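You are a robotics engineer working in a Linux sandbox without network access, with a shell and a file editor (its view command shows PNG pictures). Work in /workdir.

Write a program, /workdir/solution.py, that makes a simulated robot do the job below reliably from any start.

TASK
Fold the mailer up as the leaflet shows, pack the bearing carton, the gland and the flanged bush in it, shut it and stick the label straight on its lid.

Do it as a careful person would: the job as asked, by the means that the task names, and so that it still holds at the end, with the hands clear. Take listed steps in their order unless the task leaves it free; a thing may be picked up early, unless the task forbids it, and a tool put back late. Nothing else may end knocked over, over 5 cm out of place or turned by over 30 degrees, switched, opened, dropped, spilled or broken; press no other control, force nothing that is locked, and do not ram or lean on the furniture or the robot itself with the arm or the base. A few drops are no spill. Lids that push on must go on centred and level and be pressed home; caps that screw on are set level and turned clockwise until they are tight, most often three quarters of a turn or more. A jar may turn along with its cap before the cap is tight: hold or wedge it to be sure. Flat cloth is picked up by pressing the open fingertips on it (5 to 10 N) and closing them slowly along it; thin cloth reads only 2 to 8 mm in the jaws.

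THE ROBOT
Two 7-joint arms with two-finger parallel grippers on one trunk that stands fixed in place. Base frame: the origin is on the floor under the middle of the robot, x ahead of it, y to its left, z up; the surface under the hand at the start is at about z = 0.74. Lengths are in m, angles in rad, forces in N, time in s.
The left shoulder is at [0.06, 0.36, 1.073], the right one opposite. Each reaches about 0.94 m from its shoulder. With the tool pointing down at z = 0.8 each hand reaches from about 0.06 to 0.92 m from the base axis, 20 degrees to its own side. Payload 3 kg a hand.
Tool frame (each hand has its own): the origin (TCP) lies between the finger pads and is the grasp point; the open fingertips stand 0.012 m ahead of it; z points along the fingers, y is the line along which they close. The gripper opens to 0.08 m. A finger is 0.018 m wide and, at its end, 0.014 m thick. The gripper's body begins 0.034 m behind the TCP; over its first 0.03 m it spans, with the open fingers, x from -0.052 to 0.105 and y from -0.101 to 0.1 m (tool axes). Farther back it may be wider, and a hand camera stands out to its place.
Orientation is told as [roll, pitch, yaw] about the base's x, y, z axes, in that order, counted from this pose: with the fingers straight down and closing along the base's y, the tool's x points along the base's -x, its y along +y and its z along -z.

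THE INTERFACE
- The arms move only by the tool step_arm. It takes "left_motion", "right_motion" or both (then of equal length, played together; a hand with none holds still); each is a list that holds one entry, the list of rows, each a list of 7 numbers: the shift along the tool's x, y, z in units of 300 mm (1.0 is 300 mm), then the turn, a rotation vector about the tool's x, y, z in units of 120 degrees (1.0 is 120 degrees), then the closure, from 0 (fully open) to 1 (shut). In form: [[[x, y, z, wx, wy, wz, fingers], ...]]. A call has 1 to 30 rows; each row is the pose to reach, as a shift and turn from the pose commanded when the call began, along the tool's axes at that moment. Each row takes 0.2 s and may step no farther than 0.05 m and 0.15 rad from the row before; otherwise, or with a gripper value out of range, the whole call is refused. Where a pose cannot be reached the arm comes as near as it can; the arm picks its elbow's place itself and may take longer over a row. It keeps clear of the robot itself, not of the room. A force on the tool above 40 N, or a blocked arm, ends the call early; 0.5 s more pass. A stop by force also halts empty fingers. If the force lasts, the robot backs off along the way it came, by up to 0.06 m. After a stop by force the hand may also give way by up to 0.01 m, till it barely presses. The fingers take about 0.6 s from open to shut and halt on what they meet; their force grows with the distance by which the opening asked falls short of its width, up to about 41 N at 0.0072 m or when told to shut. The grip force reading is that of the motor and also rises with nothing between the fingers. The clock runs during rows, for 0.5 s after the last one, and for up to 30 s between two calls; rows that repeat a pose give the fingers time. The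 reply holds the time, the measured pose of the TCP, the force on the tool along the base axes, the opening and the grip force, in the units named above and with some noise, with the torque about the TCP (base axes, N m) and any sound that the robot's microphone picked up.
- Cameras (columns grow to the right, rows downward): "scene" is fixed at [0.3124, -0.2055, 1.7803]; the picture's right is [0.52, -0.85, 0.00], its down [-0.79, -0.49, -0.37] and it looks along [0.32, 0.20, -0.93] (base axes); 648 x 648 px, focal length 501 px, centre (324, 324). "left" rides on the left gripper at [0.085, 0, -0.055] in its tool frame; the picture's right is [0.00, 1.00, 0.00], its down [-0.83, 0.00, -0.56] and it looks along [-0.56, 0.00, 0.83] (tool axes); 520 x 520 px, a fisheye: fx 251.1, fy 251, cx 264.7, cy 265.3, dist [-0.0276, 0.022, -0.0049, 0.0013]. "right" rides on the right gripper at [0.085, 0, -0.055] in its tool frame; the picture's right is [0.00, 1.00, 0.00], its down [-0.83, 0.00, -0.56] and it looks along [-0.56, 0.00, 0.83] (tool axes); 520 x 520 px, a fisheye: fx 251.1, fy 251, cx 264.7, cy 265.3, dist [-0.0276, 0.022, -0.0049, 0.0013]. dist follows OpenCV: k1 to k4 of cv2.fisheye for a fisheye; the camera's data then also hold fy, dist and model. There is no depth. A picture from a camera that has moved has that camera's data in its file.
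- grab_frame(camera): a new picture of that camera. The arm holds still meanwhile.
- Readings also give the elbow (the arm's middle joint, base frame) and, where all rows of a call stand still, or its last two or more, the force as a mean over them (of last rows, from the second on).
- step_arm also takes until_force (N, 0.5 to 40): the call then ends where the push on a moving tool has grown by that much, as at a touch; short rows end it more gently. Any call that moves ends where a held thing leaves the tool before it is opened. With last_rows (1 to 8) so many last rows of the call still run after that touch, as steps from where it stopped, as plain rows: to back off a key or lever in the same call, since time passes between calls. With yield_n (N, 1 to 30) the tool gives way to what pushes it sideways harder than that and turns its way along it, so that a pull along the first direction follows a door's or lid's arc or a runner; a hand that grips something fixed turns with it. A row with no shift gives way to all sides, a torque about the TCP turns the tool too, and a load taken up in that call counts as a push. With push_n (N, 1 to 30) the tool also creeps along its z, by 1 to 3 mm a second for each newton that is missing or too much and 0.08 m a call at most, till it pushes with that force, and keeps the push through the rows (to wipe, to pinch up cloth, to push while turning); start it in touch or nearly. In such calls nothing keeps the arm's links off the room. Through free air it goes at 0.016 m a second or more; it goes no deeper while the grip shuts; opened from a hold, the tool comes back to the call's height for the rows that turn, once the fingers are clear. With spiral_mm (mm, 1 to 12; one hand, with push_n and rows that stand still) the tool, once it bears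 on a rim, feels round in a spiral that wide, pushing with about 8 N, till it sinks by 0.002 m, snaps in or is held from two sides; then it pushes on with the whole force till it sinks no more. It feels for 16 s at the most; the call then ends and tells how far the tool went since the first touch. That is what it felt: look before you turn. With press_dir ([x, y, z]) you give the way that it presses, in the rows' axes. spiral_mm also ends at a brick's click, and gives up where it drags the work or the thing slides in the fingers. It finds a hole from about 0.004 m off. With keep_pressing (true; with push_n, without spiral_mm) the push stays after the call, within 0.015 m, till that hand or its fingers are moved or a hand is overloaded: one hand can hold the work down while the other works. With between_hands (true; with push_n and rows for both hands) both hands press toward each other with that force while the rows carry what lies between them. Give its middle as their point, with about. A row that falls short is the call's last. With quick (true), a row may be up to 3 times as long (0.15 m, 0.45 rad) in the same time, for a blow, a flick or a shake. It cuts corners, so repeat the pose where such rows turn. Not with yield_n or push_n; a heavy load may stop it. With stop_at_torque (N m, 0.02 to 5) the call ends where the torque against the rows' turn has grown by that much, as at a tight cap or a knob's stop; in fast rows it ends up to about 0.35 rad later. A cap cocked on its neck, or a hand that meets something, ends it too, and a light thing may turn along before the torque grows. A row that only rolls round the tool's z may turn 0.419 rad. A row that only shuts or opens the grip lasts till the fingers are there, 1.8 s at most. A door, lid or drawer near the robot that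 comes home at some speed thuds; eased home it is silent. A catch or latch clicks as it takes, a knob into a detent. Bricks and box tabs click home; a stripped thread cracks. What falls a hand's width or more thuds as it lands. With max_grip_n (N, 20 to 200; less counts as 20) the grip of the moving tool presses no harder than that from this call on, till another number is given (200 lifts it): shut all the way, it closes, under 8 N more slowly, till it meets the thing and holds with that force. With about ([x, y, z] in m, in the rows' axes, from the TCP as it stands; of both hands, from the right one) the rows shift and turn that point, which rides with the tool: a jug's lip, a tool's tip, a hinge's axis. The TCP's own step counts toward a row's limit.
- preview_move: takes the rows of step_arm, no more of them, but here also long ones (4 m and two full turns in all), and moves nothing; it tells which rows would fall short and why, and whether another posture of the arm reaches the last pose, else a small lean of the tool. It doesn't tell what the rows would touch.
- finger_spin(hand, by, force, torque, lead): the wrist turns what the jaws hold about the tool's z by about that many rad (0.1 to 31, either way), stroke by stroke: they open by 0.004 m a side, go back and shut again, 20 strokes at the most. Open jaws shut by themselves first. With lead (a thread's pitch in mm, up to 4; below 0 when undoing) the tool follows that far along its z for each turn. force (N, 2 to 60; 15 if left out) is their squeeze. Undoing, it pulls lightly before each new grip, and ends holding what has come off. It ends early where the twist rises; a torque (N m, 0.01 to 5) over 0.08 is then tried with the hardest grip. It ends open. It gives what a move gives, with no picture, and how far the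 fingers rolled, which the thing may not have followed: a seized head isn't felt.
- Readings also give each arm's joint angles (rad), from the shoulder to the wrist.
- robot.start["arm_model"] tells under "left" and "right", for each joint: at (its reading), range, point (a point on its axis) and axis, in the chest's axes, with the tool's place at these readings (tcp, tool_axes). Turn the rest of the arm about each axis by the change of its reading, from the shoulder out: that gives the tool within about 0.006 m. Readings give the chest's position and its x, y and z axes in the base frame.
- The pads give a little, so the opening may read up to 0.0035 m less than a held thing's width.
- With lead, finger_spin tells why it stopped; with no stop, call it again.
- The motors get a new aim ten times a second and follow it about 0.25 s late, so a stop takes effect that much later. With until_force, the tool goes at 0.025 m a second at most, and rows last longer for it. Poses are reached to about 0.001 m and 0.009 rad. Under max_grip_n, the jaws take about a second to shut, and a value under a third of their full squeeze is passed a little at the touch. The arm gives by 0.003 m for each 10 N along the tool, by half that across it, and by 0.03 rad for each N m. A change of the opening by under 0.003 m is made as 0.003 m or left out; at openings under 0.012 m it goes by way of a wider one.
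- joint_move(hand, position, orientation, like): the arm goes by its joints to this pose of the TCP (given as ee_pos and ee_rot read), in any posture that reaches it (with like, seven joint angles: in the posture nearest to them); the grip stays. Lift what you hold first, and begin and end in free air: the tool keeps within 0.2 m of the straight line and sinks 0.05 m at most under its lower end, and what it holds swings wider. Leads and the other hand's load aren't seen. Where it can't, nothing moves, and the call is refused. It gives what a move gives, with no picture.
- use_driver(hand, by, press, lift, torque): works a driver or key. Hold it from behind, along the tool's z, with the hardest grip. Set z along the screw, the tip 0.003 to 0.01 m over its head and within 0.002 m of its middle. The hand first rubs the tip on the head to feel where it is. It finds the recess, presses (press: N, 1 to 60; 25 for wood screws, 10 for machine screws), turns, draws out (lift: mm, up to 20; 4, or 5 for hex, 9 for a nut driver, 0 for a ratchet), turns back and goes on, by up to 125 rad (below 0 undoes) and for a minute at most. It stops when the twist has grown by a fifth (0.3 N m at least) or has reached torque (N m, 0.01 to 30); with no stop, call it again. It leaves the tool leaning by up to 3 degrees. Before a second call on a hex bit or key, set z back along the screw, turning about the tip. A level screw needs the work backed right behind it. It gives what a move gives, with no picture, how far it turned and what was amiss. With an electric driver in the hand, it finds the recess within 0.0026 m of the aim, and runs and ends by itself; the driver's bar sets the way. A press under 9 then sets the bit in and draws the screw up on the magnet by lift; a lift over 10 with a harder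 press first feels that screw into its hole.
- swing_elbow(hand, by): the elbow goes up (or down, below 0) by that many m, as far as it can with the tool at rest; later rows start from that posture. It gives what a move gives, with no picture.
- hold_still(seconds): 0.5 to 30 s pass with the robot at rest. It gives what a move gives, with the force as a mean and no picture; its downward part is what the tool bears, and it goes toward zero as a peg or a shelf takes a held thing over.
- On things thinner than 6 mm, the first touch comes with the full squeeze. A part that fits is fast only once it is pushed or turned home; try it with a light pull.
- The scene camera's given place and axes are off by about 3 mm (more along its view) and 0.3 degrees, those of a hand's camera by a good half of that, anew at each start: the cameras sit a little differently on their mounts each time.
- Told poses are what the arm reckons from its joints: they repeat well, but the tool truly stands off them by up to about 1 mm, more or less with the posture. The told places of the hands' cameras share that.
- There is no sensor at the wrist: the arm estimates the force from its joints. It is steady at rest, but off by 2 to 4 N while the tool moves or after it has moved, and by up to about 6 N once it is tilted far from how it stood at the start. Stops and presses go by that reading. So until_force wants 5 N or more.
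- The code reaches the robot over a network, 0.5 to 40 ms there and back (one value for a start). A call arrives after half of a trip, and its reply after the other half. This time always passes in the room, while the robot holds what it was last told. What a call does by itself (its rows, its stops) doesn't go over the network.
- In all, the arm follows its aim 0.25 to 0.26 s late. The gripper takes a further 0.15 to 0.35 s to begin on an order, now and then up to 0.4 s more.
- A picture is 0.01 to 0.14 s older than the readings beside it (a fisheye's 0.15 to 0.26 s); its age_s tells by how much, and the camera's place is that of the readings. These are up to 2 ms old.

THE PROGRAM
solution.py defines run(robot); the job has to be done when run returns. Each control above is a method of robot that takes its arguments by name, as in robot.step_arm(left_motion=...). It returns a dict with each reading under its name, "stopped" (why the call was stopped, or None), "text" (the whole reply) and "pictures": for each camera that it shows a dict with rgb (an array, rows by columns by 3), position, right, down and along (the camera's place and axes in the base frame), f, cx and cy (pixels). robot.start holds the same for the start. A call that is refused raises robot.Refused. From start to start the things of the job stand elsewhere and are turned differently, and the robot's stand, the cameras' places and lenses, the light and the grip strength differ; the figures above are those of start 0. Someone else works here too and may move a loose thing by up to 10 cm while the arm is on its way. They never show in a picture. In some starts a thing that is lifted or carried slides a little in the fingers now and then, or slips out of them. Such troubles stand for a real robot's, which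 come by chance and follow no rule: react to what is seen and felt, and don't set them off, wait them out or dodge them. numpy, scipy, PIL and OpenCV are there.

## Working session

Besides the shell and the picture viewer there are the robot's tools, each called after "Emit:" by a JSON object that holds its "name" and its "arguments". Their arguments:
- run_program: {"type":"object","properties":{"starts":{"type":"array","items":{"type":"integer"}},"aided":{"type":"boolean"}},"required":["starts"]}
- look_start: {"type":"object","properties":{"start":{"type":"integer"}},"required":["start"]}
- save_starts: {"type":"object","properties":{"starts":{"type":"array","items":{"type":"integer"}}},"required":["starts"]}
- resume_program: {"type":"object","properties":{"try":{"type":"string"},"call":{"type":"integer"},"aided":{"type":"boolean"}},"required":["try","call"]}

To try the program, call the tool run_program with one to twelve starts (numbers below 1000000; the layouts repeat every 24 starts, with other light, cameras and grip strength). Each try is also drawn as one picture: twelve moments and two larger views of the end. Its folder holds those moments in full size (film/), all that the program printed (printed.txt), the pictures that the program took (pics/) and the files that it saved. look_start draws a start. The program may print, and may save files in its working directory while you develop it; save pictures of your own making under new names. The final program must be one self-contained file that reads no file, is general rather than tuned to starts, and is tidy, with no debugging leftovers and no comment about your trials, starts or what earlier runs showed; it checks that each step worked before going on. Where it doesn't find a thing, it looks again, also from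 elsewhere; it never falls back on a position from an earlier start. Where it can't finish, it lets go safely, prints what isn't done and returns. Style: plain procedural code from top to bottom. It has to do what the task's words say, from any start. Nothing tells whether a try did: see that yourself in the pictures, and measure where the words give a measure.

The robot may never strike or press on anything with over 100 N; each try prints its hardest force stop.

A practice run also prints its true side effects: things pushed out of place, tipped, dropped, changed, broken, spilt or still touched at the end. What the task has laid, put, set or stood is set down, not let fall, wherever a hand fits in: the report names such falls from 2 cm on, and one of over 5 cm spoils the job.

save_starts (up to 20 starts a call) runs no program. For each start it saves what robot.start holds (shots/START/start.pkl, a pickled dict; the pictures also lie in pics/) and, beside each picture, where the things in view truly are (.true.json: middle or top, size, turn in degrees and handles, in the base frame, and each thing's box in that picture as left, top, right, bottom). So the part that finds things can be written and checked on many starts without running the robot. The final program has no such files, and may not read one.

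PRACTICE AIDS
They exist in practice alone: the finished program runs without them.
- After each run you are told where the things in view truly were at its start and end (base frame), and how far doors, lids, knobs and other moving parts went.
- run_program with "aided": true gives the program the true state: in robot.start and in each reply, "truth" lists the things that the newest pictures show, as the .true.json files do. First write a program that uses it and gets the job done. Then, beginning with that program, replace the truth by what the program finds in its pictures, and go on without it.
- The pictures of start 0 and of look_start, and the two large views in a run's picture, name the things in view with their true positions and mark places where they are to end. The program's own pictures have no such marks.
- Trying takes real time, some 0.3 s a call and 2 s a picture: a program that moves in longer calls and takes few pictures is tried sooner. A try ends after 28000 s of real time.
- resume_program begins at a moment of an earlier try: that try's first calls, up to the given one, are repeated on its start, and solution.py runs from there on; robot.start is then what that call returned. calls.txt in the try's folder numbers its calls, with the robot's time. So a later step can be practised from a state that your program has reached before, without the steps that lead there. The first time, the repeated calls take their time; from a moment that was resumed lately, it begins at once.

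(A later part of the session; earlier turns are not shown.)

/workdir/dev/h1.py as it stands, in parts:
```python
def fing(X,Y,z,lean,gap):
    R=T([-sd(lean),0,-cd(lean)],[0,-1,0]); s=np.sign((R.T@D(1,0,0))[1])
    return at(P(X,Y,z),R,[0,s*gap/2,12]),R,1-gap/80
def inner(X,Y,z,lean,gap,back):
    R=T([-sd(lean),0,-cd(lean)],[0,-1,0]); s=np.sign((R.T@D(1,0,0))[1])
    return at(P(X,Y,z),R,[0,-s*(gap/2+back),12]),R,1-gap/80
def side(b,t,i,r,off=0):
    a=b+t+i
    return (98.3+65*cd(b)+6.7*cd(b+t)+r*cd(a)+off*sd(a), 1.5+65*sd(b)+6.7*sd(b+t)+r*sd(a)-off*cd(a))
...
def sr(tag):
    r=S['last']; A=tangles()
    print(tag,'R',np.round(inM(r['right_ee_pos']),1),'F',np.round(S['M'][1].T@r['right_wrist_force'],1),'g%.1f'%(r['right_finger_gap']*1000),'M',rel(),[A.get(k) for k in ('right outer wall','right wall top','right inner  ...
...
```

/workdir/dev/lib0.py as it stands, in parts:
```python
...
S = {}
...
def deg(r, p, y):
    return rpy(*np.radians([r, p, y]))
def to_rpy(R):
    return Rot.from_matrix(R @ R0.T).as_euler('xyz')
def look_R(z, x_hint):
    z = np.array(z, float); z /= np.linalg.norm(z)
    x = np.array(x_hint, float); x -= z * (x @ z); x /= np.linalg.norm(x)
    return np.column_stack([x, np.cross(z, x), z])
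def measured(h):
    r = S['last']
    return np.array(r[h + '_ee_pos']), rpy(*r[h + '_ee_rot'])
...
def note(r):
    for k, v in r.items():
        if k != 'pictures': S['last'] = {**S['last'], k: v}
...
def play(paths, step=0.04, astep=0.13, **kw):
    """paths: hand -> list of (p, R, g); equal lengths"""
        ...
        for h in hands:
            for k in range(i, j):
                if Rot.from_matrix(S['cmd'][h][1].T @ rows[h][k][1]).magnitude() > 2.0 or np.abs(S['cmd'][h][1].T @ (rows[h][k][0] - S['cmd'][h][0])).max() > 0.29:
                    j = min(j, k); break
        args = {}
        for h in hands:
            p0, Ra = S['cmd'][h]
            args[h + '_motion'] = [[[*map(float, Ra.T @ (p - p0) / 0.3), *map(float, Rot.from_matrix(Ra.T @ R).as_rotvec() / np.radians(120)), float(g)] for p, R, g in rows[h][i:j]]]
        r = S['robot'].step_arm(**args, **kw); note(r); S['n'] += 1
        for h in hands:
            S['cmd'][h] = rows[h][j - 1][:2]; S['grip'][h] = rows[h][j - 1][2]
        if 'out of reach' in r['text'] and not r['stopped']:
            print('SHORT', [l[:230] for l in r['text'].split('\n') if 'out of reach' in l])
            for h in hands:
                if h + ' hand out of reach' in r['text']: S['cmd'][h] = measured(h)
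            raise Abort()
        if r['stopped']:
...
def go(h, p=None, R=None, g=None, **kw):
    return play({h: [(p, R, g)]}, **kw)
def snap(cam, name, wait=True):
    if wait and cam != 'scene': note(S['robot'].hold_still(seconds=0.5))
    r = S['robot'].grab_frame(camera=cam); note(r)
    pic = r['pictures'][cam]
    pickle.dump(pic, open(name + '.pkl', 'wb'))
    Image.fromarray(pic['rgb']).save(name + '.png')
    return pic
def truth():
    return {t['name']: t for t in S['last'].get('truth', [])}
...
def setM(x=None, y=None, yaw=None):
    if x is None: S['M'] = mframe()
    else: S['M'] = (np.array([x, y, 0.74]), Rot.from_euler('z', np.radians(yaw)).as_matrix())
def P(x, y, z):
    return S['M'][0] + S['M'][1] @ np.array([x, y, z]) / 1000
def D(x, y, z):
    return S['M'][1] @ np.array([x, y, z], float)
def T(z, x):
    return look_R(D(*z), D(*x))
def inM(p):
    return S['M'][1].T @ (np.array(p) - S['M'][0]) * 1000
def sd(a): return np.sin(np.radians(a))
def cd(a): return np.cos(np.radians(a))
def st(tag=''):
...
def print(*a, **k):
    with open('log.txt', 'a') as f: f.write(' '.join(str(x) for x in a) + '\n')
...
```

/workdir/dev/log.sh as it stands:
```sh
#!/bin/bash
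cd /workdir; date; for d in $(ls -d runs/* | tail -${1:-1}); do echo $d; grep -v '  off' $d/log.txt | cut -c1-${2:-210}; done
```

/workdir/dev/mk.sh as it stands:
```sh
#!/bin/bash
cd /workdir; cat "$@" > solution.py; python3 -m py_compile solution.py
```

Emit:
{"name": "resume_program", "arguments": {"try": "026_start4", "call": 130, "aided": true}}

```text
start 4: the program ran to its end; ended at 347 s after 28 calls; force stops 0; side effects: none; picture: runs/029_start4/film.png
truly, at the start (base frame, m): mailer middle [0.451, -0.084, 0.741], turned -91.0 degrees; bearing carton middle [0.571, 0.138, 0.748], turned 106.0 degrees; mailer inside top [0.455, -0.084, 0.743], turned -91.0 degrees; gland middle [0.397, 0.25, 0.748], turned 152.0 degrees; flanged bush middle [0.311, 0.153, 0.749], turned 173.0 degrees; label middle [0.534, -0.365, 0.815], turned -95.0 degrees; mailer right inner wall middle [0.447, -0.286, 0.741], turned to 0.0 degrees (shut 90.0, open 0.0); mailer right wall top middle [0.447, -0.25, 0.741], turned to 0.0 degrees (shut 90.0, open 0.0); label feeder middle [0.576, -0.369, 0.777], turned -95.0 degrees; mailer right outer wall middle [0.448, -0.215, 0.741], turned to -0.0 degrees (shut 90.0, open 0.0); mailer right back ear middle [0.539, -0.207, 0.741], turned to 0.0 degrees (shut 90.0, open 0.0); mailer left lid wing middle [0.636, 0.023, 0.741], turned to 0.0 degrees (shut 90.0, open 0.0); mailer left back ear middle [0.544, 0.036, 0.741], turned to 0.0 degrees (shut 90.0, open 0.0); mailer left inner wall middle [0.456, 0.118, 0.741], turned to 0.0 degrees (shut 90.0, open 0.0); mailer right front ear middle [0.358, -0.203, 0.741], turned to -0.0 degrees (shut 90.0, open 0.0); mailer left wall top middle [0.455, 0.083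, 0.741], turned to 0.0 degrees (shut 90.0, open 0.0)
truly, at the end (base frame, m): mailer middle [0.474, 0.105, 0.742], turned -90.0 degrees; bearing carton middle [0.578, 0.282, 0.748], turned 90.0 degrees; mailer inside top [0.478, 0.105, 0.743], turned -90.0 degrees; gland middle [0.391, 0.253, 0.748], turned 160.0 degrees; flanged bush middle [0.311, 0.153, 0.749], turned 173.0 degrees; label middle [0.534, -0.365, 0.815], turned -95.0 degrees; mailer right inner wall middle [0.475, -0.006, 0.813], turned to 74.6 degrees (shut 90.0, open 0.0); mailer front wall middle [0.408, 0.105, 0.773], turned to 76.8 degrees (shut 90.0, open 0.0); mailer left front ear middle [0.408, 0.226, 0.772], turned to 1.2 degrees (shut 90.0, open 0.0); mailer right wall top middle [0.475, -0.035, 0.796], turned to 28.7 degrees (shut 90.0, open 0.0); mailer right outer wall middle [0.475, -0.014, 0.767], turned to 51.5 degrees (shut 90.0, open 0.0); mailer right front ear middle [0.434, 0.009, 0.778], turned to 89.1 degrees (shut 90.0, open 0.0); mailer left outer wall middle [0.474, 0.236, 0.742], turned to 0.6 degrees (shut 90.0, open 0.0); mailer left wall top middle [0.474, 0.272, 0.742], turned to 1.2 degrees (shut 90.0, open 0.0); mailer right back ear middle [0.565, -0.016, 0.742], turned to 0.1 degrees (shut 90.0, open 0.0); mailer back wall middle [0.566, 0.105, 0.742], turned to -0.0 degrees (shut 90.0, open 0.0)
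truly, parts that move: mailer right inner wall turns from 90 (shut) to 0 (open) degrees: 0 at the start, 0 to 139.3 on the way, 74.6 at the end; mailer right wall top turns from 90 (shut) to 0 (open) degrees: 0 at the start, 0 to 57.8 on the way, 28.7 at the end; mailer right outer wall turns from 90 (shut) to 0 (open) degrees: -0 at the start, -0 to 90.5 on the way, 51.5 at the end; mailer right back ear turns from 90 (shut) to 0 (open) degrees: 0 at the start, 0 to 0.1 on the way, 0.1 at the end; mailer left lid wing turns from 90 (shut) to 0 (open) degrees: 0 at the start, 0 to 0 on the way, 0 at the end; mailer left back ear turns from 90 (shut) to 0 (open) degrees: 0 at the start, 0 to 0 on the way, 0 at the end; mailer left inner wall turns from 90 (shut) to 0 (open) degrees: 0 at the start, 0 to 1.2 on the way, 1.2 at the end; mailer right front ear turns from 90 (shut) to 0 (open) degrees: -0 at the start, -0 to 93.7 on the way, 89.1 at the end
```

```bash
cd /workdir && dev/log.sh 1 300
```

```text
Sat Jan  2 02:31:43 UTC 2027
runs/029_start4
pinch R [188.   15.4  85.3] F [ 0.7 -0.7  1.4] g2.7 M [0.0, 0.7, 0.1] [36.8, 7.5, 7.4, 90.3, 93.7] []
beta R [141.   15.5  74.7] F [1.4 0.6 2.7] g2.7 M [-0.1, 0.2, 0.3] [20.6, 14.8, 81.5, 90.2, 93.7] []
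rest R [205.4  14.8 142.2] F [ 0.6  1.2 -3.4] g39.8 M [-0.4, 0.1, 0.2] [16.7, 3.8, 41.8, 90.3, 93.7] []
up R [165.7  15.3  90.5] F [ 1.3  1.  -0.9] g54.8 M [-0.1, -0.0, 0.2] [43.5, 11.0, 73.3, 90.4, 93.7] []
up R [102.4  15.6  85.6] F [3.7 1.6 0.6] g54.8 M [-0.3, -0.1, 0.1] [82.9, 11.2, 74.6, 90.4, 93.7] []
a185 g45 R [81.5 15.3 76.7] F [3.  2.1 2.1] g44.7 M [-0.2, -0.1, 0.1] [90.5, 13.6, 81.3, 90.4, 93.7] []
a200 g43 R [80.7 14.5 67.3] F [1.  1.7 0.5] g45.0 M [-0.2, -0.1, 0.1] [90.4, 13.5, 95.7, 90.4, 93.7] []
a215 g40 R [81.8 16.  59.1] F [0.9 2.2 1.9] g40.0 M [-0.2, -0.1, 0.1] [90.4, 13.3, 110.3, 90.4, 93.7] []
a230 g34 R [84.3 15.  50.9] F [3.1 1.9 1.4] g34.3 M [-0.4, -0.1, 0.1] [89.7, 12.3, 125.8, 90.4, 93.7] []
a245 g26 R [88.2 15.6 46.1] F [-0.2  0.   0.2] g24.5 M [-0.2, -0.1, 0.1] [90.4, 13.2, 139.3, 90.4, 90.0] []
STOPPED stopped in row 1 (right hand): the held thing left the tool; the commanded pose is now the measured one
a260 g17 R [92.7 15.  41.3] F [-2.8  0.  -0.5] g17.5 M [0.4, -0.3, -0.1] [90.4, 38.6, 128.7, 90.4, 90.1] ['stopped in row 1 (right hand): the held thing left the tool; the commanded pose is now the']
a270 g10 R [94.8 15.1 39.6] F [-3.5  1.9  0.8] g12.0 M [0.9, -0.4, -0.3] [90.5, 47.8, 126.5, 90.5, 90.2] []
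squeeze R [95.6 15.6 39.3] F [-1.2  2.9 -0.6] g8.8 M [0.3, -0.3, -0.1] [90.5, 55.7, 123.6, 90.5, 89.9] []
down3 R [95.6 15.7 38.8] F [0.2 1.7 4.3] g8.8 M [0.4, -0.3, -0.1] [90.5, 56.5, 122.9, 90.5, 89.9] []
down6 R [95.5 15.8 38.8] F [ 0.2 -1.3 12. ] g8.8 M [0.4, -0.3, -0.1] [90.5, 57.1, 122.3, 90.5, 89.9] []
down9 R [95.5 15.8 38.7] F [ 1.6 -4.1 19.3] g9.0 M [0.3, -0.2, -0.0] [90.4, 57.8, 121.7, 90.5, 89.9] []
open R [ 96.   15.8 110.8] F [ 0.8  2.  -0.7] g40.0 M [0.1, -0.1, -0.0] [51.5, 28.7, 74.7, 90.3, 89.1] []
free R [ 95.8  15.9 110.6] F [ 0.6  1.4 -0.8] g40.0 M [0.0, 0.3, -0.2] [51.5, 28.7, 74.6, 76.8, 89.1] []
```

```bash
cd /workdir && tail -38 runs/027_start4/calls.txt | tr '\n' ';' | sed 's/step_arm/S/g; s/grab_frame/G/g; s/hold_still/H/g'
```

```text
130 309.2 s S;131 310.2 s H;132 310.2 s G;133 310.4 s G;134 311.3 s S;135 311.3 s G;136 313.0 s S;137 314.1 s S;138 315.5 s S;139 316.5 s H;140 316.5 s G;141 317.9 s S;142 319.2 s S;143 320.6 s S;144 324.6 s S;145 325.9 s S;146 328.9 s S;147 330.1 s S;148 331.0 s S;149 331.9 s S;150 333.0 s S;151 334.0 s H;152 334.1 s G;153 335.1 s S;154 336.6 s S;155 338.0 s S;156 339.2 s S;157 340.4 s S;158 341.7 s S;159 342.9 s S;160 344.2 s S;161 344.2 s G;162 347.0 s S;163 348.0 s H;164 348.0 s G;165 350.3 s S;166 351.3 s H;167 351.3 s G;
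```

```bash
cd /workdir && cat >> dev/h1.py <<'E'
def top(lean,gap,z=28,X=99.8,Y=15):
    x=X+(68-z)*max(0,-np.tan(np.radians(lean)))
    return fing(x,Y,z,lean,gap)
def sure(paths,**kw):
    r=play(paths,**kw)
    if r['stopped'] and 'left the tool' in r['stopped']: r=play({h:v[-1:] for h,v in paths.items()},**kw)
    return r
E
cat > dev/e8.py <<'E'
def main(robot):
    snap('right','a0'); snap('scene','s0'); setM(); S['grip']['left']=1; Y=15; sr('start')
    sure({'right':[top(-2,34,31),top(-7,30,29)]},step=0.008); sr('lean')
    for g in (24,18,12):
        sure({'right':[top(-7,g+2,29)[:2]+(1-g/80,)]*2}); sr('g%d'%g)
    for l in (-4,-1,2):
        sure({'right':[top(l,11,29)[:2]+(1,)]*2}); sr('l%d'%l)
    p,R,_=top(0,11,29)
    sure({'right':[(p,R,1)]}); sr('l0')
    for g in (14,20,40):
        sure({'right':[(p,R,1-g/80)]*2}); sr('open%d'%g)
    go('right',p+[0,0,0.08]); sr('up'); snap('right','a3')
    play({'left':[(None,None,0.5)]*4}); sr('free')
E
dev/mk.sh dev/lib0.py dev/h1.py dev/e8.py
```

```text
(no output)
```

Emit:
{"name": "resume_program", "arguments": {"try": "027_start4", "call": 156, "aided": true}}

```text
start 4: the program ran to its end; ended at 358 s after 19 calls; force stops 0; side effects: none; picture: runs/030_start4/film.png
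truly, at the start (base frame, m): mailer middle [0.451, -0.084, 0.741], turned -91.0 degrees; bearing carton middle [0.571, 0.138, 0.748], turned 106.0 degrees; mailer inside top [0.455, -0.084, 0.743], turned -91.0 degrees; gland middle [0.397, 0.25, 0.748], turned 152.0 degrees; flanged bush middle [0.311, 0.153, 0.749], turned 173.0 degrees; label middle [0.534, -0.365, 0.815], turned -95.0 degrees; mailer right inner wall middle [0.447, -0.286, 0.741], turned to 0.0 degrees (shut 90.0, open 0.0); mailer right wall top middle [0.447, -0.25, 0.741], turned to 0.0 degrees (shut 90.0, open 0.0); label feeder middle [0.576, -0.369, 0.777], turned -95.0 degrees; mailer right outer wall middle [0.448, -0.215, 0.741], turned to -0.0 degrees (shut 90.0, open 0.0); mailer right back ear middle [0.539, -0.207, 0.741], turned to 0.0 degrees (shut 90.0, open 0.0); mailer left lid wing middle [0.636, 0.023, 0.741], turned to 0.0 degrees (shut 90.0, open 0.0); mailer left back ear middle [0.544, 0.036, 0.741], turned to 0.0 degrees (shut 90.0, open 0.0); mailer left inner wall middle [0.456, 0.118, 0.741], turned to 0.0 degrees (shut 90.0, open 0.0); mailer right front ear middle [0.358, -0.203, 0.741], turned to -0.0 degrees (shut 90.0, open 0.0); mailer left wall top middle [0.455, 0.083, 0.741], turned to 0.0 degrees (shut 90.0, open 0.0)
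truly, at the end (base frame, m): mailer middle [0.475, 0.104, 0.742], turned -90.0 degrees; bearing carton middle [0.578, 0.283, 0.748], turned 90.0 degrees; mailer inside top [0.479, 0.104, 0.743], turned -90.0 degrees; gland middle [0.391, 0.253, 0.748], turned 160.0 degrees; flanged bush middle [0.311, 0.153, 0.749], turned 173.0 degrees; label middle [0.534, -0.365, 0.815], turned -95.0 degrees; mailer front wall middle [0.409, 0.103, 0.773], turned to 78.8 degrees (shut 90.0, open 0.0); mailer right inner wall middle [0.476, -0.002, 0.806], turned to 61.8 degrees (shut 90.0, open 0.0); mailer left front ear middle [0.409, 0.225, 0.772], turned to 0.5 degrees (shut 90.0, open 0.0); mailer right wall top middle [0.476, -0.034, 0.796], turned to 53.3 degrees (shut 90.0, open 0.0); mailer right outer wall middle [0.476, -0.015, 0.767], turned to 51.2 degrees (shut 90.0, open 0.0); mailer right front ear middle [0.436, 0.008, 0.777], turned to 89.1 degrees (shut 90.0, open 0.0); mailer left outer wall middle [0.474, 0.235, 0.742], turned to 0.6 degrees (shut 90.0, open 0.0); mailer left wall top middle [0.473, 0.271, 0.742], turned to 1.2 degrees (shut 90.0, open 0.0); mailer right back ear middle [0.566, -0.016, 0.742], turned to 0.2 degrees (shut 90.0, open 0.0); mailer left inner wall middle [0.473, 0.306, 0.744], turned to 1.2 degrees (shut 90.0, open 0.0)
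truly, parts that move: mailer right inner wall turns from 90 (shut) to 0 (open) degrees: 0 at the start, 0 to 114.6 on the way, 61.8 at the end; mailer right wall top turns from 90 (shut) to 0 (open) degrees: 0 at the start, 0 to 99 on the way, 53.3 at the end; mailer right outer wall turns from 90 (shut) to 0 (open) degrees: -0 at the start, -0 to 90.5 on the way, 51.2 at the end; mailer right back ear turns from 90 (shut) to 0 (open) degrees: 0 at the start, 0 to 0.2 on the way, 0.2 at the end; mailer left lid wing turns from 90 (shut) to 0 (open) degrees: 0 at the start, 0 to 0 on the way, 0 at the end; mailer left back ear turns from 90 (shut) to 0 (open) degrees: 0 at the start, 0 to 1.3 on the way, 1.3 at the end; mailer left inner wall turns from 90 (shut) to 0 (open) degrees: 0 at the start, 0 to 1.2 on the way, 1.2 at the end; mailer right front ear turns from 90 (shut) to 0 (open) degrees: -0 at the start, -0 to 93.7 on the way, 89.1 at the end
```

```bash
cd /workdir && dev/log.sh 1 300
```

```text
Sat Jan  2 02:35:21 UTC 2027
runs/030_start4
start R [84.  14.6 47. ] F [0.1 2.5 2.8] g36.2 M [0.0, 0.0, 0.0] [89.8, 98.9, 39.1, 90.4, 92.8] []
lean R [88.1 14.8 38.8] F [-1.2  2.5  1.8] g28.3 M [0.1, -0.2, -0.0] [89.9, 99.0, 60.9, 90.4, 92.5] []
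g24 R [89.  15.  38.9] F [-2.8  2.4 -0.6] g25.7 M [0.5, -0.0, -0.1] [89.1, 97.8, 63.6, 90.4, 89.5] []
g18 R [92.3 14.8 40.3] F [-1.   0.3  2.6] g19.8 M [1.5, -0.1, -0.3] [90.0, 78.1, 90.3, 90.2, 91.1] []
STOPPED stopped in row 2 (right hand): the held thing left the tool; the commanded pose is now the measured one
g12 R [96.2 15.2 40.7] F [1.3 2.2 4.5] g10.5 M [0.9, 0.1, -0.0] [90.4, 73.9, 106.3, 90.1, 89.9] []
l-4 R [96.5 15.  41.1] F [0.6 2.  1.9] g9.7 M [1.1, -0.1, -0.2] [90.4, 70.9, 109.2, 90.1, 89.9] []
l-1 R [96.  15.1 41. ] F [4.1 5.1 0.2] g9.0 M [0.4, -0.1, 0.0] [90.3, 68.0, 112.0, 90.1, 89.9] []
l2 R [96.  15.4 41.1] F [3.  4.4 0.7] g9.0 M [0.3, 0.1, 0.0] [90.2, 65.3, 114.6, 90.1, 89.7] []
l0 R [95.5 15.4 41. ] F [4.5 1.7 1.3] g9.0 M [0.2, 0.2, 0.0] [90.3, 66.6, 113.3, 90.1, 89.9] []
open14 R [94.4 15.1 41.2] F [-0.1  1.2  0.8] g15.0 M [1.1, 0.2, -0.1] [89.5, 73.2, 99.2, 90.1, 90.7] []
open20 R [93.9 14.9 40.4] F [-0.5  1.8 -1.7] g20.0 M [1.0, 0.2, -0.1] [89.1, 73.2, 95.8, 90.1, 89.5] []
open40 R [93.8 14.9 40.5] F [-0.1  2.3 -1.7] g40.0 M [0.9, 0.2, -0.1] [88.2, 71.8, 84.4, 90.1, 89.4] []
up R [ 93.6  14.8 120.7] F [ 2.8  1.8 -2.6] g40.0 M [1.0, 0.2, -0.1] [51.7, 53.4, 62.8, 90.1, 89.1] []
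free R [ 93.5  14.9 120.3] F [ 2.2  1.1 -2.3] g40.0 M [1.0, 0.0, -0.1] [51.2, 53.3, 61.8, 78.8, 89.1] []
```

```bash
cd /workdir && cat > dev/e9.py <<'E'
def main(robot):
    snap('right','a0'); snap('scene','s0'); setM(); S['grip']['left']=1; S['grip']['right']=1; Y=15; sr('start')
    p,R=S['cmd']['right']
    sure({'right':[(p,R,1)]*3},max_grip_n=20); sr('g20')
    for d in (3,6,8,10):
        r=sure({'right':[(p-[0,0,d/1000],R,1)]*2}); sr('down%d'%d)
    q=p-[0,0,0.006]
    for a in (6,-6,6,0):
        sure({'right':[(q,Rm((1,0,0),a)@R,1)]*2}); sr('twist%d'%a)
    for l in (4,8):
        sure({'right':[(q,Rm((0,-1,0),l)@R,1)]*2}); sr('roll%d'%l)
    p,R=measured('right')
    for g in (20,40):
        sure({'right':[(p,R,1-g/80)]*2}); sr('open%d'%g)
    go('right',p+[0,0,0.08]); sr('up'); snap('right','a3')
    play({'left':[(None,None,0.5)]*4}); sr('free')
E
dev/mk.sh dev/lib0.py dev/h1.py dev/e9.py
```

```text
(no output)
```

Emit:
{"name": "resume_program", "arguments": {"try": "030_start4", "call": 164, "aided": true}}

```text
start 4: the program crashed; ended at 353 s after 8 calls; force stops 0; side effects: sp box front is still touched; sp box right side is still touched; sp box right inner is still touched; picture: runs/031_start4/film.png
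truly, at the start (base frame, m): mailer middle [0.451, -0.084, 0.741], turned -91.0 degrees; bearing carton middle [0.571, 0.138, 0.748], turned 106.0 degrees; mailer inside top [0.455, -0.084, 0.743], turned -91.0 degrees; gland middle [0.397, 0.25, 0.748], turned 152.0 degrees; flanged bush middle [0.311, 0.153, 0.749], turned 173.0 degrees; label middle [0.534, -0.365, 0.815], turned -95.0 degrees; mailer right inner wall middle [0.447, -0.286, 0.741], turned to 0.0 degrees (shut 90.0, open 0.0); mailer right wall top middle [0.447, -0.25, 0.741], turned to 0.0 degrees (shut 90.0, open 0.0); label feeder middle [0.576, -0.369, 0.777], turned -95.0 degrees; mailer right outer wall middle [0.448, -0.215, 0.741], turned to -0.0 degrees (shut 90.0, open 0.0); mailer right back ear middle [0.539, -0.207, 0.741], turned to 0.0 degrees (shut 90.0, open 0.0); mailer left lid wing middle [0.636, 0.023, 0.741], turned to 0.0 degrees (shut 90.0, open 0.0); mailer left back ear middle [0.544, 0.036, 0.741], turned to 0.0 degrees (shut 90.0, open 0.0); mailer left inner wall middle [0.456, 0.118, 0.741], turned to 0.0 degrees (shut 90.0, open 0.0); mailer right front ear middle [0.358, -0.203, 0.741], turned to -0.0 degrees (shut 90.0, open 0.0); mailer left wall top middle [0.455, 0.083, 0.741], turned to 0.0 degrees (shut 90.0, open 0.0)
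truly, at the end (base frame, m): mailer middle [0.475, 0.104, 0.741], turned -89.0 degrees; bearing carton middle [0.578, 0.283, 0.748], turned 90.0 degrees; mailer inside top [0.479, 0.104, 0.743], turned -89.0 degrees; gland middle [0.391, 0.253, 0.748], turned 160.0 degrees; flanged bush middle [0.311, 0.153, 0.749], turned 173.0 degrees; label middle [0.534, -0.365, 0.815], turned -95.0 degrees; mailer right inner wall middle [0.476, 0.013, 0.776], turned to 100.1 degrees (shut 90.0, open 0.0); mailer right outer wall middle [0.476, 0.006, 0.774], turned to 90.4 degrees (shut 90.0, open 0.0); mailer right wall top middle [0.476, 0.01, 0.807], turned to 80.2 degrees (shut 90.0, open 0.0); mailer right front ear middle [0.443, 0.009, 0.773], turned to 89.9 degrees (shut 90.0, open 0.0); mailer front wall middle [0.416, 0.104, 0.774], turned to 90.1 degrees (shut 90.0, open 0.0); mailer left front ear middle [0.414, 0.225, 0.773], turned to -0.2 degrees (shut 90.0, open 0.0); mailer right back ear middle [0.566, -0.016, 0.742], turned to 0.1 degrees (shut 90.0, open 0.0); mailer left outer wall middle [0.473, 0.235, 0.742], turned to 0.6 degrees (shut 90.0, open 0.0); mailer back wall middle [0.566, 0.105, 0.741], turned to 0.0 degrees (shut 90.0, open 0.0); mailer left wall top middle [0.473, 0.271, 0.742], turned to 1.2 degrees (shut 90.0, open 0.0)
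truly, parts that move: mailer right inner wall turns from 90 (shut) to 0 (open) degrees: 0 at the start, 0 to 107.9 on the way, 100.1 at the end; mailer right wall top turns from 90 (shut) to 0 (open) degrees: 0 at the start, 0 to 99 on the way, 80.2 at the end; mailer right outer wall turns from 90 (shut) to 0 (open) degrees: -0 at the start, -0 to 90.4 on the way, 90.4 at the end; mailer right back ear turns from 90 (shut) to 0 (open) degrees: 0 at the start, 0 to 0.1 on the way, 0.1 at the end; mailer left lid wing turns from 90 (shut) to 0 (open) degrees: 0 at the start, 0 to 0 on the way, 0 at the end; mailer left back ear turns from 90 (shut) to 0 (open) degrees: 0 at the start, 0 to 0 on the way, 0 at the end; mailer left inner wall turns from 90 (shut) to 0 (open) degrees: 0 at the start, 0 to 0 on the way, 0 at the end; mailer right front ear turns from 90 (shut) to 0 (open) degrees: -0 at the start, -0 to 93 on the way, 89.9 at the end
Traceback (most recent call last):
  File "solution.py", line 9, in run
    try: main(robot)
         ~~~~^^^^^^^
  File "solution.py", line 205, in main
    sure({'right':[(q,Rm((1,0,0),a)@R,1)]*2}); sr('twist%d'%a)
                      ^^
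NameError: name 'Rm' is not defined. Did you mean: 'R'?
```

```bash
cd /workdir && dev/log.sh 1 300
```

```text
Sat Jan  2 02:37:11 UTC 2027
runs/031_start4
start R [95.2 14.8 40.8] F [1.6 2.2 4.6] g10.5 M [0.0, 0.0, -0.0] [90.4, 74.1, 106.1, 90.1, 89.9] []
g20 R [95.2 14.6 40.7] F [-0.8  3.6  3.7] g10.7 M [-0.0, -0.1, -0.2] [90.4, 74.9, 105.3, 90.1, 89.9] []
down3 R [95.  14.8 40.7] F [ 0.8  1.8 10. ] g10.7 M [-0.1, 0.1, -0.0] [90.4, 75.1, 105.1, 90.1, 89.9] []
down6 R [95.  14.9 40.6] F [ 3.1 -1.6 18. ] g10.7 M [-0.1, 0.0, -0.0] [90.4, 75.8, 104.4, 90.1, 90.0] []
down8 R [95.  14.9 39.8] F [ 4.  -0.3 21.4] g10.7 M [-0.1, 0.0, -0.0] [90.4, 80.2, 100.2, 90.1, 89.9] ['heard: click, click']
down10 R [94.9 15.3 39.1] F [ 6.  -2.3 24. ] g10.7 M [-0.1, 0.0, -0.0] [90.4, 80.2, 100.1, 90.1, 89.9] []
```

```bash
cd /workdir && sed -n '/^def Rm/p' dev/e5.py >> dev/h1.py && cat > dev/e10.py <<'E'
def main(robot):
    snap('right','a0'); snap('scene','s0'); setM(); Y=15; sr('start')
    play({'left':[(None,None,0.4)]*4}); sr('free')
    for a in (185,200,215,230):
        be=a-90; t=min(be*0.85,90); l=15 if a<=185 else 15*(270-a)/85
        x,z=side(90,t,be-t,40,1.5); g=(100.3-x)/cd(l)
        sure({'right':[inner(x,Y,z,l,g,0)]},step=0.008); sr('a%d g%.0f'%(a,g))
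    sure({'right':[top(-2,34,31),top(-7,30,29)]},step=0.008); sr('lean')
    for g in (24,18,12):
        sure({'right':[top(-7,g+2,29)[:2]+(1-g/80,)]*2}); sr('g%d'%g)
    p,R=S['cmd']['right']
    sure({'right':[(p,R,1)]*3},max_grip_n=20); sr('g20')
    for d in (4,8,12):
        r=sure({'right':[(p-[0,0,d/1000],R,1)]*2}); sr('down%d'%d)
    p,R=measured('right')
    sure({'right':[(p,R,1)]+[(p,R,0.5)]*2}); sr('open')
    go('right',p+[0,0,0.08]); sr('up'); snap('right','a3'); note(robot.hold_still(seconds=10)); sr('later')
E
dev/mk.sh dev/lib0.py dev/h1.py dev/e10.py
```

```text
(no output)
```

Emit:
{"name": "resume_program", "arguments": {"try": "027_start4", "call": 149, "aided": true}}

```text
start 4: the program ran to its end; ended at 366 s after 21 calls; force stops 0; side effects: none; picture: runs/032_start4/film.png
truly, at the start (base frame, m): mailer middle [0.451, -0.084, 0.741], turned -91.0 degrees; bearing carton middle [0.571, 0.138, 0.748], turned 106.0 degrees; mailer inside top [0.455, -0.084, 0.743], turned -91.0 degrees; gland middle [0.397, 0.25, 0.748], turned 152.0 degrees; flanged bush middle [0.311, 0.153, 0.749], turned 173.0 degrees; label middle [0.534, -0.365, 0.815], turned -95.0 degrees; mailer right inner wall middle [0.447, -0.286, 0.741], turned to 0.0 degrees (shut 90.0, open 0.0); mailer right wall top middle [0.447, -0.25, 0.741], turned to 0.0 degrees (shut 90.0, open 0.0); label feeder middle [0.576, -0.369, 0.777], turned -95.0 degrees; mailer right outer wall middle [0.448, -0.215, 0.741], turned to -0.0 degrees (shut 90.0, open 0.0); mailer right back ear middle [0.539, -0.207, 0.741], turned to 0.0 degrees (shut 90.0, open 0.0); mailer left lid wing middle [0.636, 0.023, 0.741], turned to 0.0 degrees (shut 90.0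, open 0.0); mailer left back ear middle [0.544, 0.036, 0.741], turned to 0.0 degrees (shut 90.0, open 0.0); mailer left inner wall middle [0.456, 0.118, 0.741], turned to 0.0 degrees (shut 90.0, open 0.0); mailer right front ear middle [0.358, -0.203, 0.741], turned to -0.0 degrees (shut 90.0, open 0.0); mailer left wall top middle [0.455, 0.083, 0.741], turned to 0.0 degrees (shut 90.0, open 0.0)
truly, at the end (base frame, m): mailer middle [0.475, 0.102, 0.742], turned -90.0 degrees; bearing carton middle [0.579, 0.289, 0.748], turned 90.0 degrees; mailer inside top [0.479, 0.102, 0.743], turned -90.0 degrees; gland middle [0.391, 0.253, 0.748], turned 160.0 degrees; flanged bush middle [0.311, 0.153, 0.749], turned 173.0 degrees; label middle [0.534, -0.365, 0.815], turned -95.0 degrees; mailer right inner wall middle [0.475, -0.006, 0.812], turned to 72.2 degrees (shut 90.0, open 0.0); mailer front wall middle [0.408, 0.102, 0.773], turned to 75.5 degrees (shut 90.0, open 0.0); mailer left front ear middle [0.409, 0.223, 0.772], turned to 1.4 degrees (shut 90.0, open 0.0); mailer right wall top middle [0.474, -0.036, 0.797], turned to 33.2 degrees (shut 90.0, open 0.0); mailer right outer wall middle [0.475, -0.016, 0.768], turned to 53.3 degrees (shut 90.0, open 0.0); mailer right front ear middle [0.433, 0.006, 0.778], turned to 87.3 degrees (shut 90.0, open 0.0); mailer left outer wall middle [0.476, 0.233, 0.742], turned to 0.5 degrees (shut 90.0, open 0.0); mailer left wall top middle [0.476, 0.269, 0.742], turned to 1.1 degrees (shut 90.0, open 0.0); mailer right back ear middle [0.565, -0.02, 0.742], turned to -0.0 degrees (shut 90.0, open 0.0); mailer left inner wall middle [0.476, 0.304, 0.744], turned to 1.2 degrees (shut 90.0, open 0.0)
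truly, parts that move: mailer right inner wall turns from 90 (shut) to 0 (open) degrees: 0 at the start, 0 to 124 on the way, 72.2 at the end; mailer right wall top turns from 90 (shut) to 0 (open) degrees: 0 at the start, 0 to 67 on the way, 33.2 at the end; mailer right outer wall turns from 90 (shut) to 0 (open) degrees: -0 at the start, -0 to 94.9 on the way, 53.3 at the end; mailer right back ear turns from 90 (shut) to 0 (open) degrees: 0 at the start, 0 to 0.1 on the way, -0 at the end; mailer left lid wing turns from 90 (shut) to 0 (open) degrees: 0 at the start, 0 to 0 on the way, 0 at the end; mailer left back ear turns from 90 (shut) to 0 (open) degrees: 0 at the start, 0 to 1.3 on the way, 1.3 at the end; mailer left inner wall turns from 90 (shut) to 0 (open) degrees: 0 at the start, 0 to 1.2 on the way, 1.2 at the end; mailer right front ear turns from 90 (shut) to 0 (open) degrees: -0 at the start, -0 to 117.4 on the way, 87.3 at the end
```

```bash
cd /workdir && dev/log.sh 1 300
```

```text
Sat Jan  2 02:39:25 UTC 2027
runs/032_start4
start R [101.6  14.   93.7] F [2.9 1.4 3.2] g49.8 M [0.0, 0.0, 0.0] [90.5, 46.7, 12.2, 90.5, 93.7] []
free R [101.5  14.1  93.8] F [2.  1.3 3.5] g50.0 M [-0.1, 0.0, 0.0] [90.5, 46.9, 11.9, 87.3, 93.7] []
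a185 g50 R [79.2 15.8 72.7] F [3.4 1.6 9.5] g49.8 M [-8.4, 1.4, -0.7] [94.9, 67.0, 23.0, 78.3, 117.4] []
a200 g48 R [79.  16.2 66.4] F [ 3.8  1.  13.6] g47.0 M [-8.4, 1.5, -0.7] [94.9, 43.3, 67.1, 77.7, 112.0] []
a215 g43 R [80.3 15.4 53. ] F [1.9 3.  1.1] g43.0 M [-7.5, 1.0, -0.6] [88.1, 49.3, 84.7, 76.4, 89.0] []
a230 g36 R [83.2 15.1 47.6] F [-0.4  1.6  4.6] g36.2 M [-1.8, 0.7, -0.3] [88.5, 47.6, 93.5, 76.5, 89.1] []
lean R [85.2 15.4 43.4] F [-2.5  0.3 10.5] g33.0 M [0.2, 1.0, -0.2] [89.2, 43.3, 108.1, 77.0, 89.3] []
g24 R [87.7 15.5 43.1] F [-3.4  0.5 11.2] g28.0 M [0.5, 0.7, -0.1] [89.6, 43.1, 113.2, 77.4, 89.4] []
g18 R [91.5 15.6 42.5] F [-2.8 -0.3  9.9] g22.5 M [1.9, 0.6, -0.0] [89.7, 47.1, 115.9, 78.3, 89.5] []
g12 R [96.  15.8 41.2] F [0.  1.7 6.2] g14.7 M [3.0, 0.6, 0.0] [90.4, 50.5, 122.9, 79.4, 89.9] []
g20 R [95.9 15.3 40.5] F [-1.2  1.6  1.4] g11.5 M [1.5, 0.5, 0.0] [90.5, 53.9, 124.0, 80.0, 90.1] []
down4 R [96.2 15.3 40. ] F [ 3.4 -0.1 12.3] g10.5 M [1.3, 0.6, -0.0] [90.4, 56.9, 122.4, 80.6, 90.0] []
down8 R [96.3 15.7 39.3] F [ 6.4 -3.2 20.9] g10.5 M [1.2, 0.6, 0.0] [90.4, 57.4, 122.1, 80.9, 90.0] []
down12 R [96.4 16.3 37. ] F [ 7.6 -3.6 26.4] g10.5 M [1.1, 0.6, 0.0] [90.4, 57.3, 122.1, 81.3, 90.0] []
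open R [96.4 16.3 37. ] F [0.6 1.4 2.8] g39.8 M [4.1, 0.3, 0.2] [89.8, 53.0, 106.7, 81.4, 89.5] []
up R [ 95.6  16.  116. ] F [ 0.7  1.1 -2.9] g39.5 M [4.1, 0.3, -1.2] [53.3, 33.2, 72.3, 75.7, 87.3] []
later R [ 96.2  16.5 116.1] F [ 0.4  1.9 -1. ] g39.5 M [4.1, 0.3, -1.2] [53.3, 33.2, 72.2, 75.5, 87.3] []
```

```bash
cd /workdir && grep -H "fw=1[2-5][0-9]" runs/0[12]*/log.txt | cut -c1-230 | tail -24; grep -h -A8 "fw=140" runs/022_start4/log.txt | cut -c1-200 | tail -12
```

```text
runs/022_start4/log.txt:at 135 | L [-69.2, 115.8, 16.0] F[-4.3, -6.8, 27.1] g0.0 | R [64.7, 15.6, 52.3] F[1.2, -3.0, 2.5] g80.0 | M[0.3, 0.5, -0.1] z3 t1 | bw=1 fw=133 
runs/022_start4/log.txt:at 150 | L [-69.1, 115.9, 16.0] F[-5.1, -6.5, 27.9] g0.0 | R [64.6, 20.0, 46.1] F[1.7, -9.3, 9.6] g80.0 | M[0.3, 0.5, -0.1] z2 t0 | fw=140 rfe=-5 
at 150 | L [-69.1, 115.9, 16.0] F[-5.1, -6.5, 27.9] g0.0 | R [64.6, 20.0, 46.1] F[1.7, -9.3, 9.6] g80.0 | M[0.3, 0.5, -0.1] z2 t0 | fw=140 rfe=-5 
RESULT 140.0 55 75.3 75.3
```

```bash
cd /workdir && cat runs/022_start4/log.txt | cut -c1-170 | tail -16; tail -24 runs/022_start4/calls.txt | tr '\n' ';' | sed 's/step_arm/S/g; s/grab_frame/G/g; s/hold_still/H/g'; echo; cat dev/e2.py | tail -22
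```

```text
at 90 | L [-69.7, 115.2, 15.8] F[-6.1, -8.0, 28.1] g0.0 | R [64.6, -21.2, 66.5] F[0.8, -2.0, 1.6] g80.0 | M[0.1, 0.4, 0.0] z4 t3 | bw=3 fw=86 low=1 
RESULT 86.2 25 45.8 45.8
at 90 | L [-69.6, 115.3, 15.8] F[-6.1, -7.7, 28.0] g0.0 | R [64.5, -21.0, 66.2] F[3.0, -2.3, -0.9] g80.0 | M[0.1, 0.6, -0.0] z5 t3 | bw=3 fw=86 low=1 
waited | L [-69.5, 115.4, 15.8] F[-5.5, -6.8, 27.5] g0.0 | R [64.3, -21.2, 66.1] F[2.6, -1.8, -1.1] g80.0 | M[0.1, 0.6, -0.1] z5 t3 | bw=3 fw=86 low=1 
RESULT 86.0 25 48.5 48.5
at 100 | L [-69.5, 115.5, 15.8] F[-4.8, -7.8, 28.0] g0.0 | R [64.9, -12.8, 65.5] F[1.6, -2.5, -0.1] g80.0 | M[0.3, 0.6, -0.1] z4 t2 | bw=2 fw=96 low=1 
RESULT 96.3 30 50.9 50.9
at 110 | L [-69.4, 115.6, 15.8] F[-4.5, -7.4, 27.3] g0.0 | R [64.7, -4.1, 63.6] F[1.2, -2.8, 2.1] g80.0 | M[0.2, 0.5, -0.1] z3 t2 | bw=2 fw=107 low=1 
RESULT 107.2 35 55.2 55.2
at 120 | L [-69.2, 115.8, 16.0] F[-4.9, -7.3, 28.1] g0.0 | R [64.6, 4.7, 60.2] F[0.2, -0.7, 0.4] g80.0 | M[0.3, 0.5, -0.1] z3 t1 | bw=1 fw=118 low=1 
RESULT 117.9 40 60.5 60.5
at 135 | L [-69.2, 115.8, 16.0] F[-4.3, -6.8, 27.1] g0.0 | R [64.7, 15.6, 52.3] F[1.2, -3.0, 2.5] g80.0 | M[0.3, 0.5, -0.1] z3 t1 | bw=1 fw=133 
RESULT 133.4 47 68.3 68.3
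  off right [-3.8  0.4  3. ] 0.014 []
at 150 | L [-69.1, 115.9, 16.0] F[-5.1, -6.5, 27.9] g0.0 | R [64.6, 20.0, 46.1] F[1.7, -9.3, 9.6] g80.0 | M[0.3, 0.5, -0.1] z2 t0 | fw=140 rfe=-5 
RESULT 140.0 55 75.3 75.3
75 119.7 s H;76 123.3 s S;77 126.8 s S;78 130.3 s H;79 133.9 s S;80 154.4 s H;81 158.1 s S;82 161.6 s H;83 165.6 s S;84 169.6 s S;85 173.1 s H;86 177.3 s S;87 181.3 s S;88 184.8 s H;89 189.2 s S;90 193.5 s S;91 197.0 s H;92 201.8 s S;93 206.3 s S;94 209.8 s H;95 214.9 s S;96 219.8 s S;97 223.3 s H;98 223.3 s G;
    RL=T([0.47,0,-1],[-1,0,0]); XR=75
    def pose(y,z,t):
        R=T([0,sd(t),-cd(t)],[1,0,0]); return (at(P(XR,y,z),R,[0,40*np.sign((R.T@D(0,-1,0))[1]),12]),R,0)
    def info(tag=''):
        p,R=measured('right'); off=np.array([0,40*np.sign((R.T@D(0,-1,0))[1]),12])/1000
        tip=inM(p+R@off); A=tangles(); e=64.5*sd(A['front wall'])
        F=S['M'][1].T@S['last']['right_wrist_force']; FL=S['M'][1].T@S['last']['left_wrist_force']
        print(tag,' tip y %.1f z %.1f edge z %.1f d %.1f | F %.1f %.1f L %.1f %.1f | M %s'%(tip[1],tip[2],e,tip[2]-e,F[1],F[2],FL[1],FL[2],rel()),A['front wall'],A.get('back wall'),[l[:100] for l in extra(S['last'])])
    play({'left':[(P(-60,0,120),RL,0),(P(-25,0,25),RL,0)],'right':[pose(-130,100,2.5),pose(-130,30,2.5)]})
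    snap('right','a0'); snap('scene','s0')
    for k,top in enumerate((10,20,35)):
        setM(); a0=tangles()['front wall']; print('try',k,a0)
        z0=-0.2
        play({'right':[pose(-129,8,2.5),pose(-128,z0,2.5),pose(-126,z0,2.5)],'left':[(P(-25,0,20),RL,0),(P(-25,0,9),RL,0),(P(-25,0,9),RL,0)]},step=0.008); info()
        L=64.5-2.5
        play({'right':[pose(-59-L*cd(a0),z0,2.5)]},step=0.002); info()
        for th in (2,4,7,10,15,20,25,30,35):
            if th>top: break
            if th<a0+1: continue
            play({'right':[pose(-59-(L-th/20)*cd(th)-1.5*sd(th),z0+64.5*(sd(th)-sd(a0)),2.5)]},step=0.003); info(th)
            if th>5 and tangles()['front wall']<th/2: break
        play({'right':[pose(-140,30,2.5)]}); go('left',P(-25,0,22)); info('released')
```

```bash
cd /workdir && cat > dev/e11.py <<'E'
def main(robot):
    snap('right','a0'); snap('left','a1'); snap('scene','s0'); setM(); st('start'); p,R=measured('right'); print(np.round(S['M'][1].T@R,2).tolist())
    for s in (1,-1): print(np.round(inM(p+R@np.array([0,s*0.04,0.012])),1))
    W=lambda a: (p+D(0,-48*(cd(a)-cd(140)),48*(sd(a)-sd(140)))/1000,R,0)
    for a in (145,150,155,160,165,170,175):
        r=play({'right':[W(a)]*2}); st('a%d'%a)
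        if r['stopped'] or S['last']['right_wrist_force'][2]>28: break
    note(robot.hold_still(seconds=8)); st('held')
    play({'right':[W(b) for b in range(a,60,-10)]},step=0.012); st('rest'); snap('scene','s1')
E
dev/mk.sh dev/lib0.py dev/h1.py dev/e11.py
```

```text
(no output)
```

Emit:
{"name": "resume_program", "arguments": {"try": "022_start4", "call": 95, "aided": true}}

```text
start 4: the program ran to its end; ended at 235 s after 15 calls; force stops 0; side effects: sp box back is still touched; sp box lid is still touched; picture: runs/033_start4/film.png
truly, at the start (base frame, m): mailer middle [0.451, -0.084, 0.741], turned -91.0 degrees; bearing carton middle [0.571, 0.138, 0.748], turned 106.0 degrees; mailer inside top [0.455, -0.084, 0.743], turned -91.0 degrees; gland middle [0.397, 0.25, 0.748], turned 152.0 degrees; flanged bush middle [0.311, 0.153, 0.749], turned 173.0 degrees; label middle [0.534, -0.365, 0.815], turned -95.0 degrees; mailer right inner wall middle [0.447, -0.286, 0.741], turned to 0.0 degrees (shut 90.0, open 0.0); mailer right wall top middle [0.447, -0.25, 0.741], turned to 0.0 degrees (shut 90.0, open 0.0); label feeder middle [0.576, -0.369, 0.777], turned -95.0 degrees; mailer right outer wall middle [0.448, -0.215, 0.741], turned to -0.0 degrees (shut 90.0, open 0.0); mailer right back ear middle [0.539, -0.207, 0.741], turned to 0.0 degrees (shut 90.0, open 0.0); mailer left lid wing middle [0.636, 0.023, 0.741], turned to 0.0 degrees (shut 90.0, open 0.0); mailer left back ear middle [0.544, 0.036, 0.741], turned to 0.0 degrees (shut 90.0, open 0.0); mailer left inner wall middle [0.456, 0.118, 0.741], turned to 0.0 degrees (shut 90.0, open 0.0); mailer right front ear middle [0.358, -0.203, 0.741],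 turned to -0.0 degrees (shut 90.0, open 0.0); mailer left wall top middle [0.455, 0.083, 0.741], turned to 0.0 degrees (shut 90.0, open 0.0)
truly, at the end (base frame, m): mailer middle [0.477, -0.087, 0.742], turned -90.0 degrees; bearing carton middle [0.571, 0.138, 0.748], turned 106.0 degrees; mailer inside top [0.481, -0.087, 0.743], turned -90.0 degrees; gland middle [0.397, 0.25, 0.748], turned 152.0 degrees; flanged bush middle [0.311, 0.153, 0.749], turned 173.0 degrees; label middle [0.534, -0.365, 0.815], turned -95.0 degrees; mailer left back ear middle [0.567, 0.034, 0.742], turned to 0.4 degrees (shut 90.0, open 0.0); mailer right front ear middle [0.404, -0.2, 0.775], turned to -44.9 degrees (shut 90.0, open 0.0); mailer front wall middle [0.422, -0.087, 0.773], turned to 98.2 degrees (shut 90.0, open 0.0); mailer back wall middle [0.568, -0.087, 0.741], turned to -0.0 degrees (shut 90.0, open 0.0); mailer left lid wing middle [0.659, 0.024, 0.742], turned to 0.4 degrees (shut 90.0, open 0.0); mailer right outer wall middle [0.477, -0.218, 0.742], turned to -0.0 degrees (shut 90.0, open 0.0); mailer lid middle [0.658, -0.087, 0.742], turned to 0.2 degrees (shut 90.0, open 0.0); mailer right wall top middle [0.477, -0.254, 0.742], turned to 0.1 degrees (shut 90.0, open 0.0); mailer left outer wall middle [0.476, 0.044, 0.741], turned to 0.0 degrees (shut 90.0, open 0.0); mailer right back ear middle [0.567, -0.208, 0.742], turned to 0.0 degrees (shut 90.0, open 0.0)
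truly, parts that move: mailer right inner wall turns from 90 (shut) to 0 (open) degrees: 0 at the start, -0.1 to 0 on the way, -0.1 at the end; mailer right wall top turns from 90 (shut) to 0 (open) degrees: 0 at the start, -0.4 to 0.1 on the way, 0.1 at the end; mailer right outer wall turns from 90 (shut) to 0 (open) degrees: -0 at the start, -1.5 to 0.3 on the way, -0 at the end; mailer right back ear turns from 90 (shut) to 0 (open) degrees: 0 at the start, 0 to 0 on the way, 0 at the end; mailer left lid wing turns from 90 (shut) to 0 (open) degrees: 0 at the start, 0 to 0.4 on the way, 0.4 at the end; mailer left back ear turns from 90 (shut) to 0 (open) degrees: 0 at the start, 0 to 0.4 on the way, 0.4 at the end; mailer left inner wall turns from 90 (shut) to 0 (open) degrees: 0 at the start, 0 to 0 on the way, 0 at the end; mailer right front ear turns from 90 (shut) to 0 (open) degrees: -0 at the start, -78.8 to -0 on the way, -44.9 at the end
```

```bash
cd /workdir && dev/log.sh 1 300
```

```text
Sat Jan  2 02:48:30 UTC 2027
runs/033_start4
start | L [-69.8, 115.2, 16.1] F[-4.9, -6.8, 28.0] g0.0 | R [64.4, 20.9, 45.1] F[0.8, -6.1, 5.3] g80.0 | M[0.0, 0.0, -0.0] z2 t0 | fw=142 rfe=-13 
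[[1.0, 0.0, 0.0], [0.0, -1.0, -0.01], [0.0, 0.01, -1.0]]
[ 64.5 -19.2  33.4]
[64.2 60.8 32.8]
a145 | L [-69.8, 115.2, 16.1] F[-4.7, -6.3, 27.8] g0.0 | R [64.1, 22.7, 42.3] F[4.0, -12.3, 11.9] g80.0 | M[-0.0, -0.0, -0.0] z1 t0 | fw=146 rfe=-18 
a150 | L [-69.8, 115.3, 16.1] F[-4.6, -5.9, 27.3] g0.0 | R [64.3, 24.3, 40.0] F[1.7, -14.7, 16.4] g80.0 | M[-0.0, 0.0, -0.0] z1 t0 | fw=148 rfe=-25 
a155 | L [-69.8, 115.3, 16.1] F[-4.3, -5.2, 27.1] g0.0 | R [64.2, 25.6, 37.9] F[5.2, -18.2, 21.8] g80.0 | M[-0.1, -0.0, -0.0] z1 t0 | fw=151 rfe=-32 
a160 | L [-69.8, 115.3, 16.1] F[-4.6, -5.3, 26.6] g0.0 | R [63.9, 26.8, 35.6] F[6.5, -18.7, 26.6] g80.0 | M[-0.0, 0.0, -0.0] z1 t0 | fw=154 rfe=-42 
a165 | L [-69.8, 115.3, 16.1] F[-4.4, -5.5, 26.9] g0.0 | R [64.0, 28.8, 31.6] F[6.3, -19.2, 24.0] g80.0 | M[-0.1, 0.0, -0.0] z1 t0 | fw=159 rfe=-59 
a170 | L [-69.8, 115.3, 16.1] F[-4.4, -5.2, 26.7] g0.0 | R [64.2, 30.1, 28.0] F[4.8, -15.9, 24.4] g80.0 | M[-0.0, 0.1, 0.0] z1 t0 | fw=163 rfe=-76 
a175 | L [-69.8, 115.3, 16.1] F[-4.0, -4.7, 26.0] g0.0 | R [63.7, 30.4, 26.5] F[7.0, -19.9, 31.2] g80.0 | M[-0.0, 0.1, 0.0] z1 t0 | fw=164 rfe=-79 
held | L [-69.8, 115.4, 16.1] F[-4.2, -4.4, 26.0] g0.0 | R [63.6, 30.6, 26.5] F[6.5, -19.5, 30.6] g80.0 | M[0.0, 0.2, 0.0] z1 t0 | fw=164 rfe=-79 
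rest | L [-69.8, 115.4, 16.1] F[-4.8, -6.3, 28.0] g0.0 | R [63.8, -32.7, 54.5] F[0.7, 5.8, 1.4] g80.0 | M[-0.1, 0.5, -0.0] z2 t0 | fw=98 rfe=-45 
```

```bash
cd /workdir && cat > dev/e12.py <<'E'
def main(robot):
    t=truth()['label']; c=np.array(t['centre']); setM(c[0],c[1],t['yaw'])
    # hand shape: left hand looks at the right hand
    go('right',np.array([0.50,-0.10,0.95]),deg(0,0,0),0)
    pl=np.array([0.50,0.12,0.98]); Rl=look_R([0,-0.85,-0.53],[0,0,-1]); 
    Rl=look_R([0,-0.83,-0.56],[0,0.56,-0.83])
    go('left',np.array([0.50,0.16,1.02]),deg(0,0,-90)); 
    note(robot.joint_move(hand='left',position=[0.50,0.13,1.03],orientation=list(map(float,to_rpy(look_R([0,-0.83,-0.56],[0,0.56,-0.83])))))); S['cmd']['left']=measured('left')
    out=[]
    for k,y in enumerate((0,90,180)):
        go('right',None,deg(0,0,y)); pic=snap('left','h%d'%k); out.append(measured('right'))
    pickle.dump(out,open('poses.pkl','wb'))
    go('right',None,deg(0,0,90)); go('right',None,deg(0,0,0))
    go('right',P(0,-50,135),T([0,0,-1],[0,-1,0])); snap('right','l0')
    go('right',P(0,-75,100),T([0,sd(25),-cd(25)],[0,-1,0])); snap('right','l1')
    go('right',P(0,-60,150),T([0,0,-1],[0,-1,0])); go('right',P(70,-45,150),T([0,0,-1],[1,0,0])); go('right',P(45,-50,100),T([0,0,-1],[1,0,0])); snap('right','l2')
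    print([t for n,t in truth().items() if 'label' in n])
E
dev/mk.sh dev/lib0.py dev/e12.py
```

```text
(no output)
```

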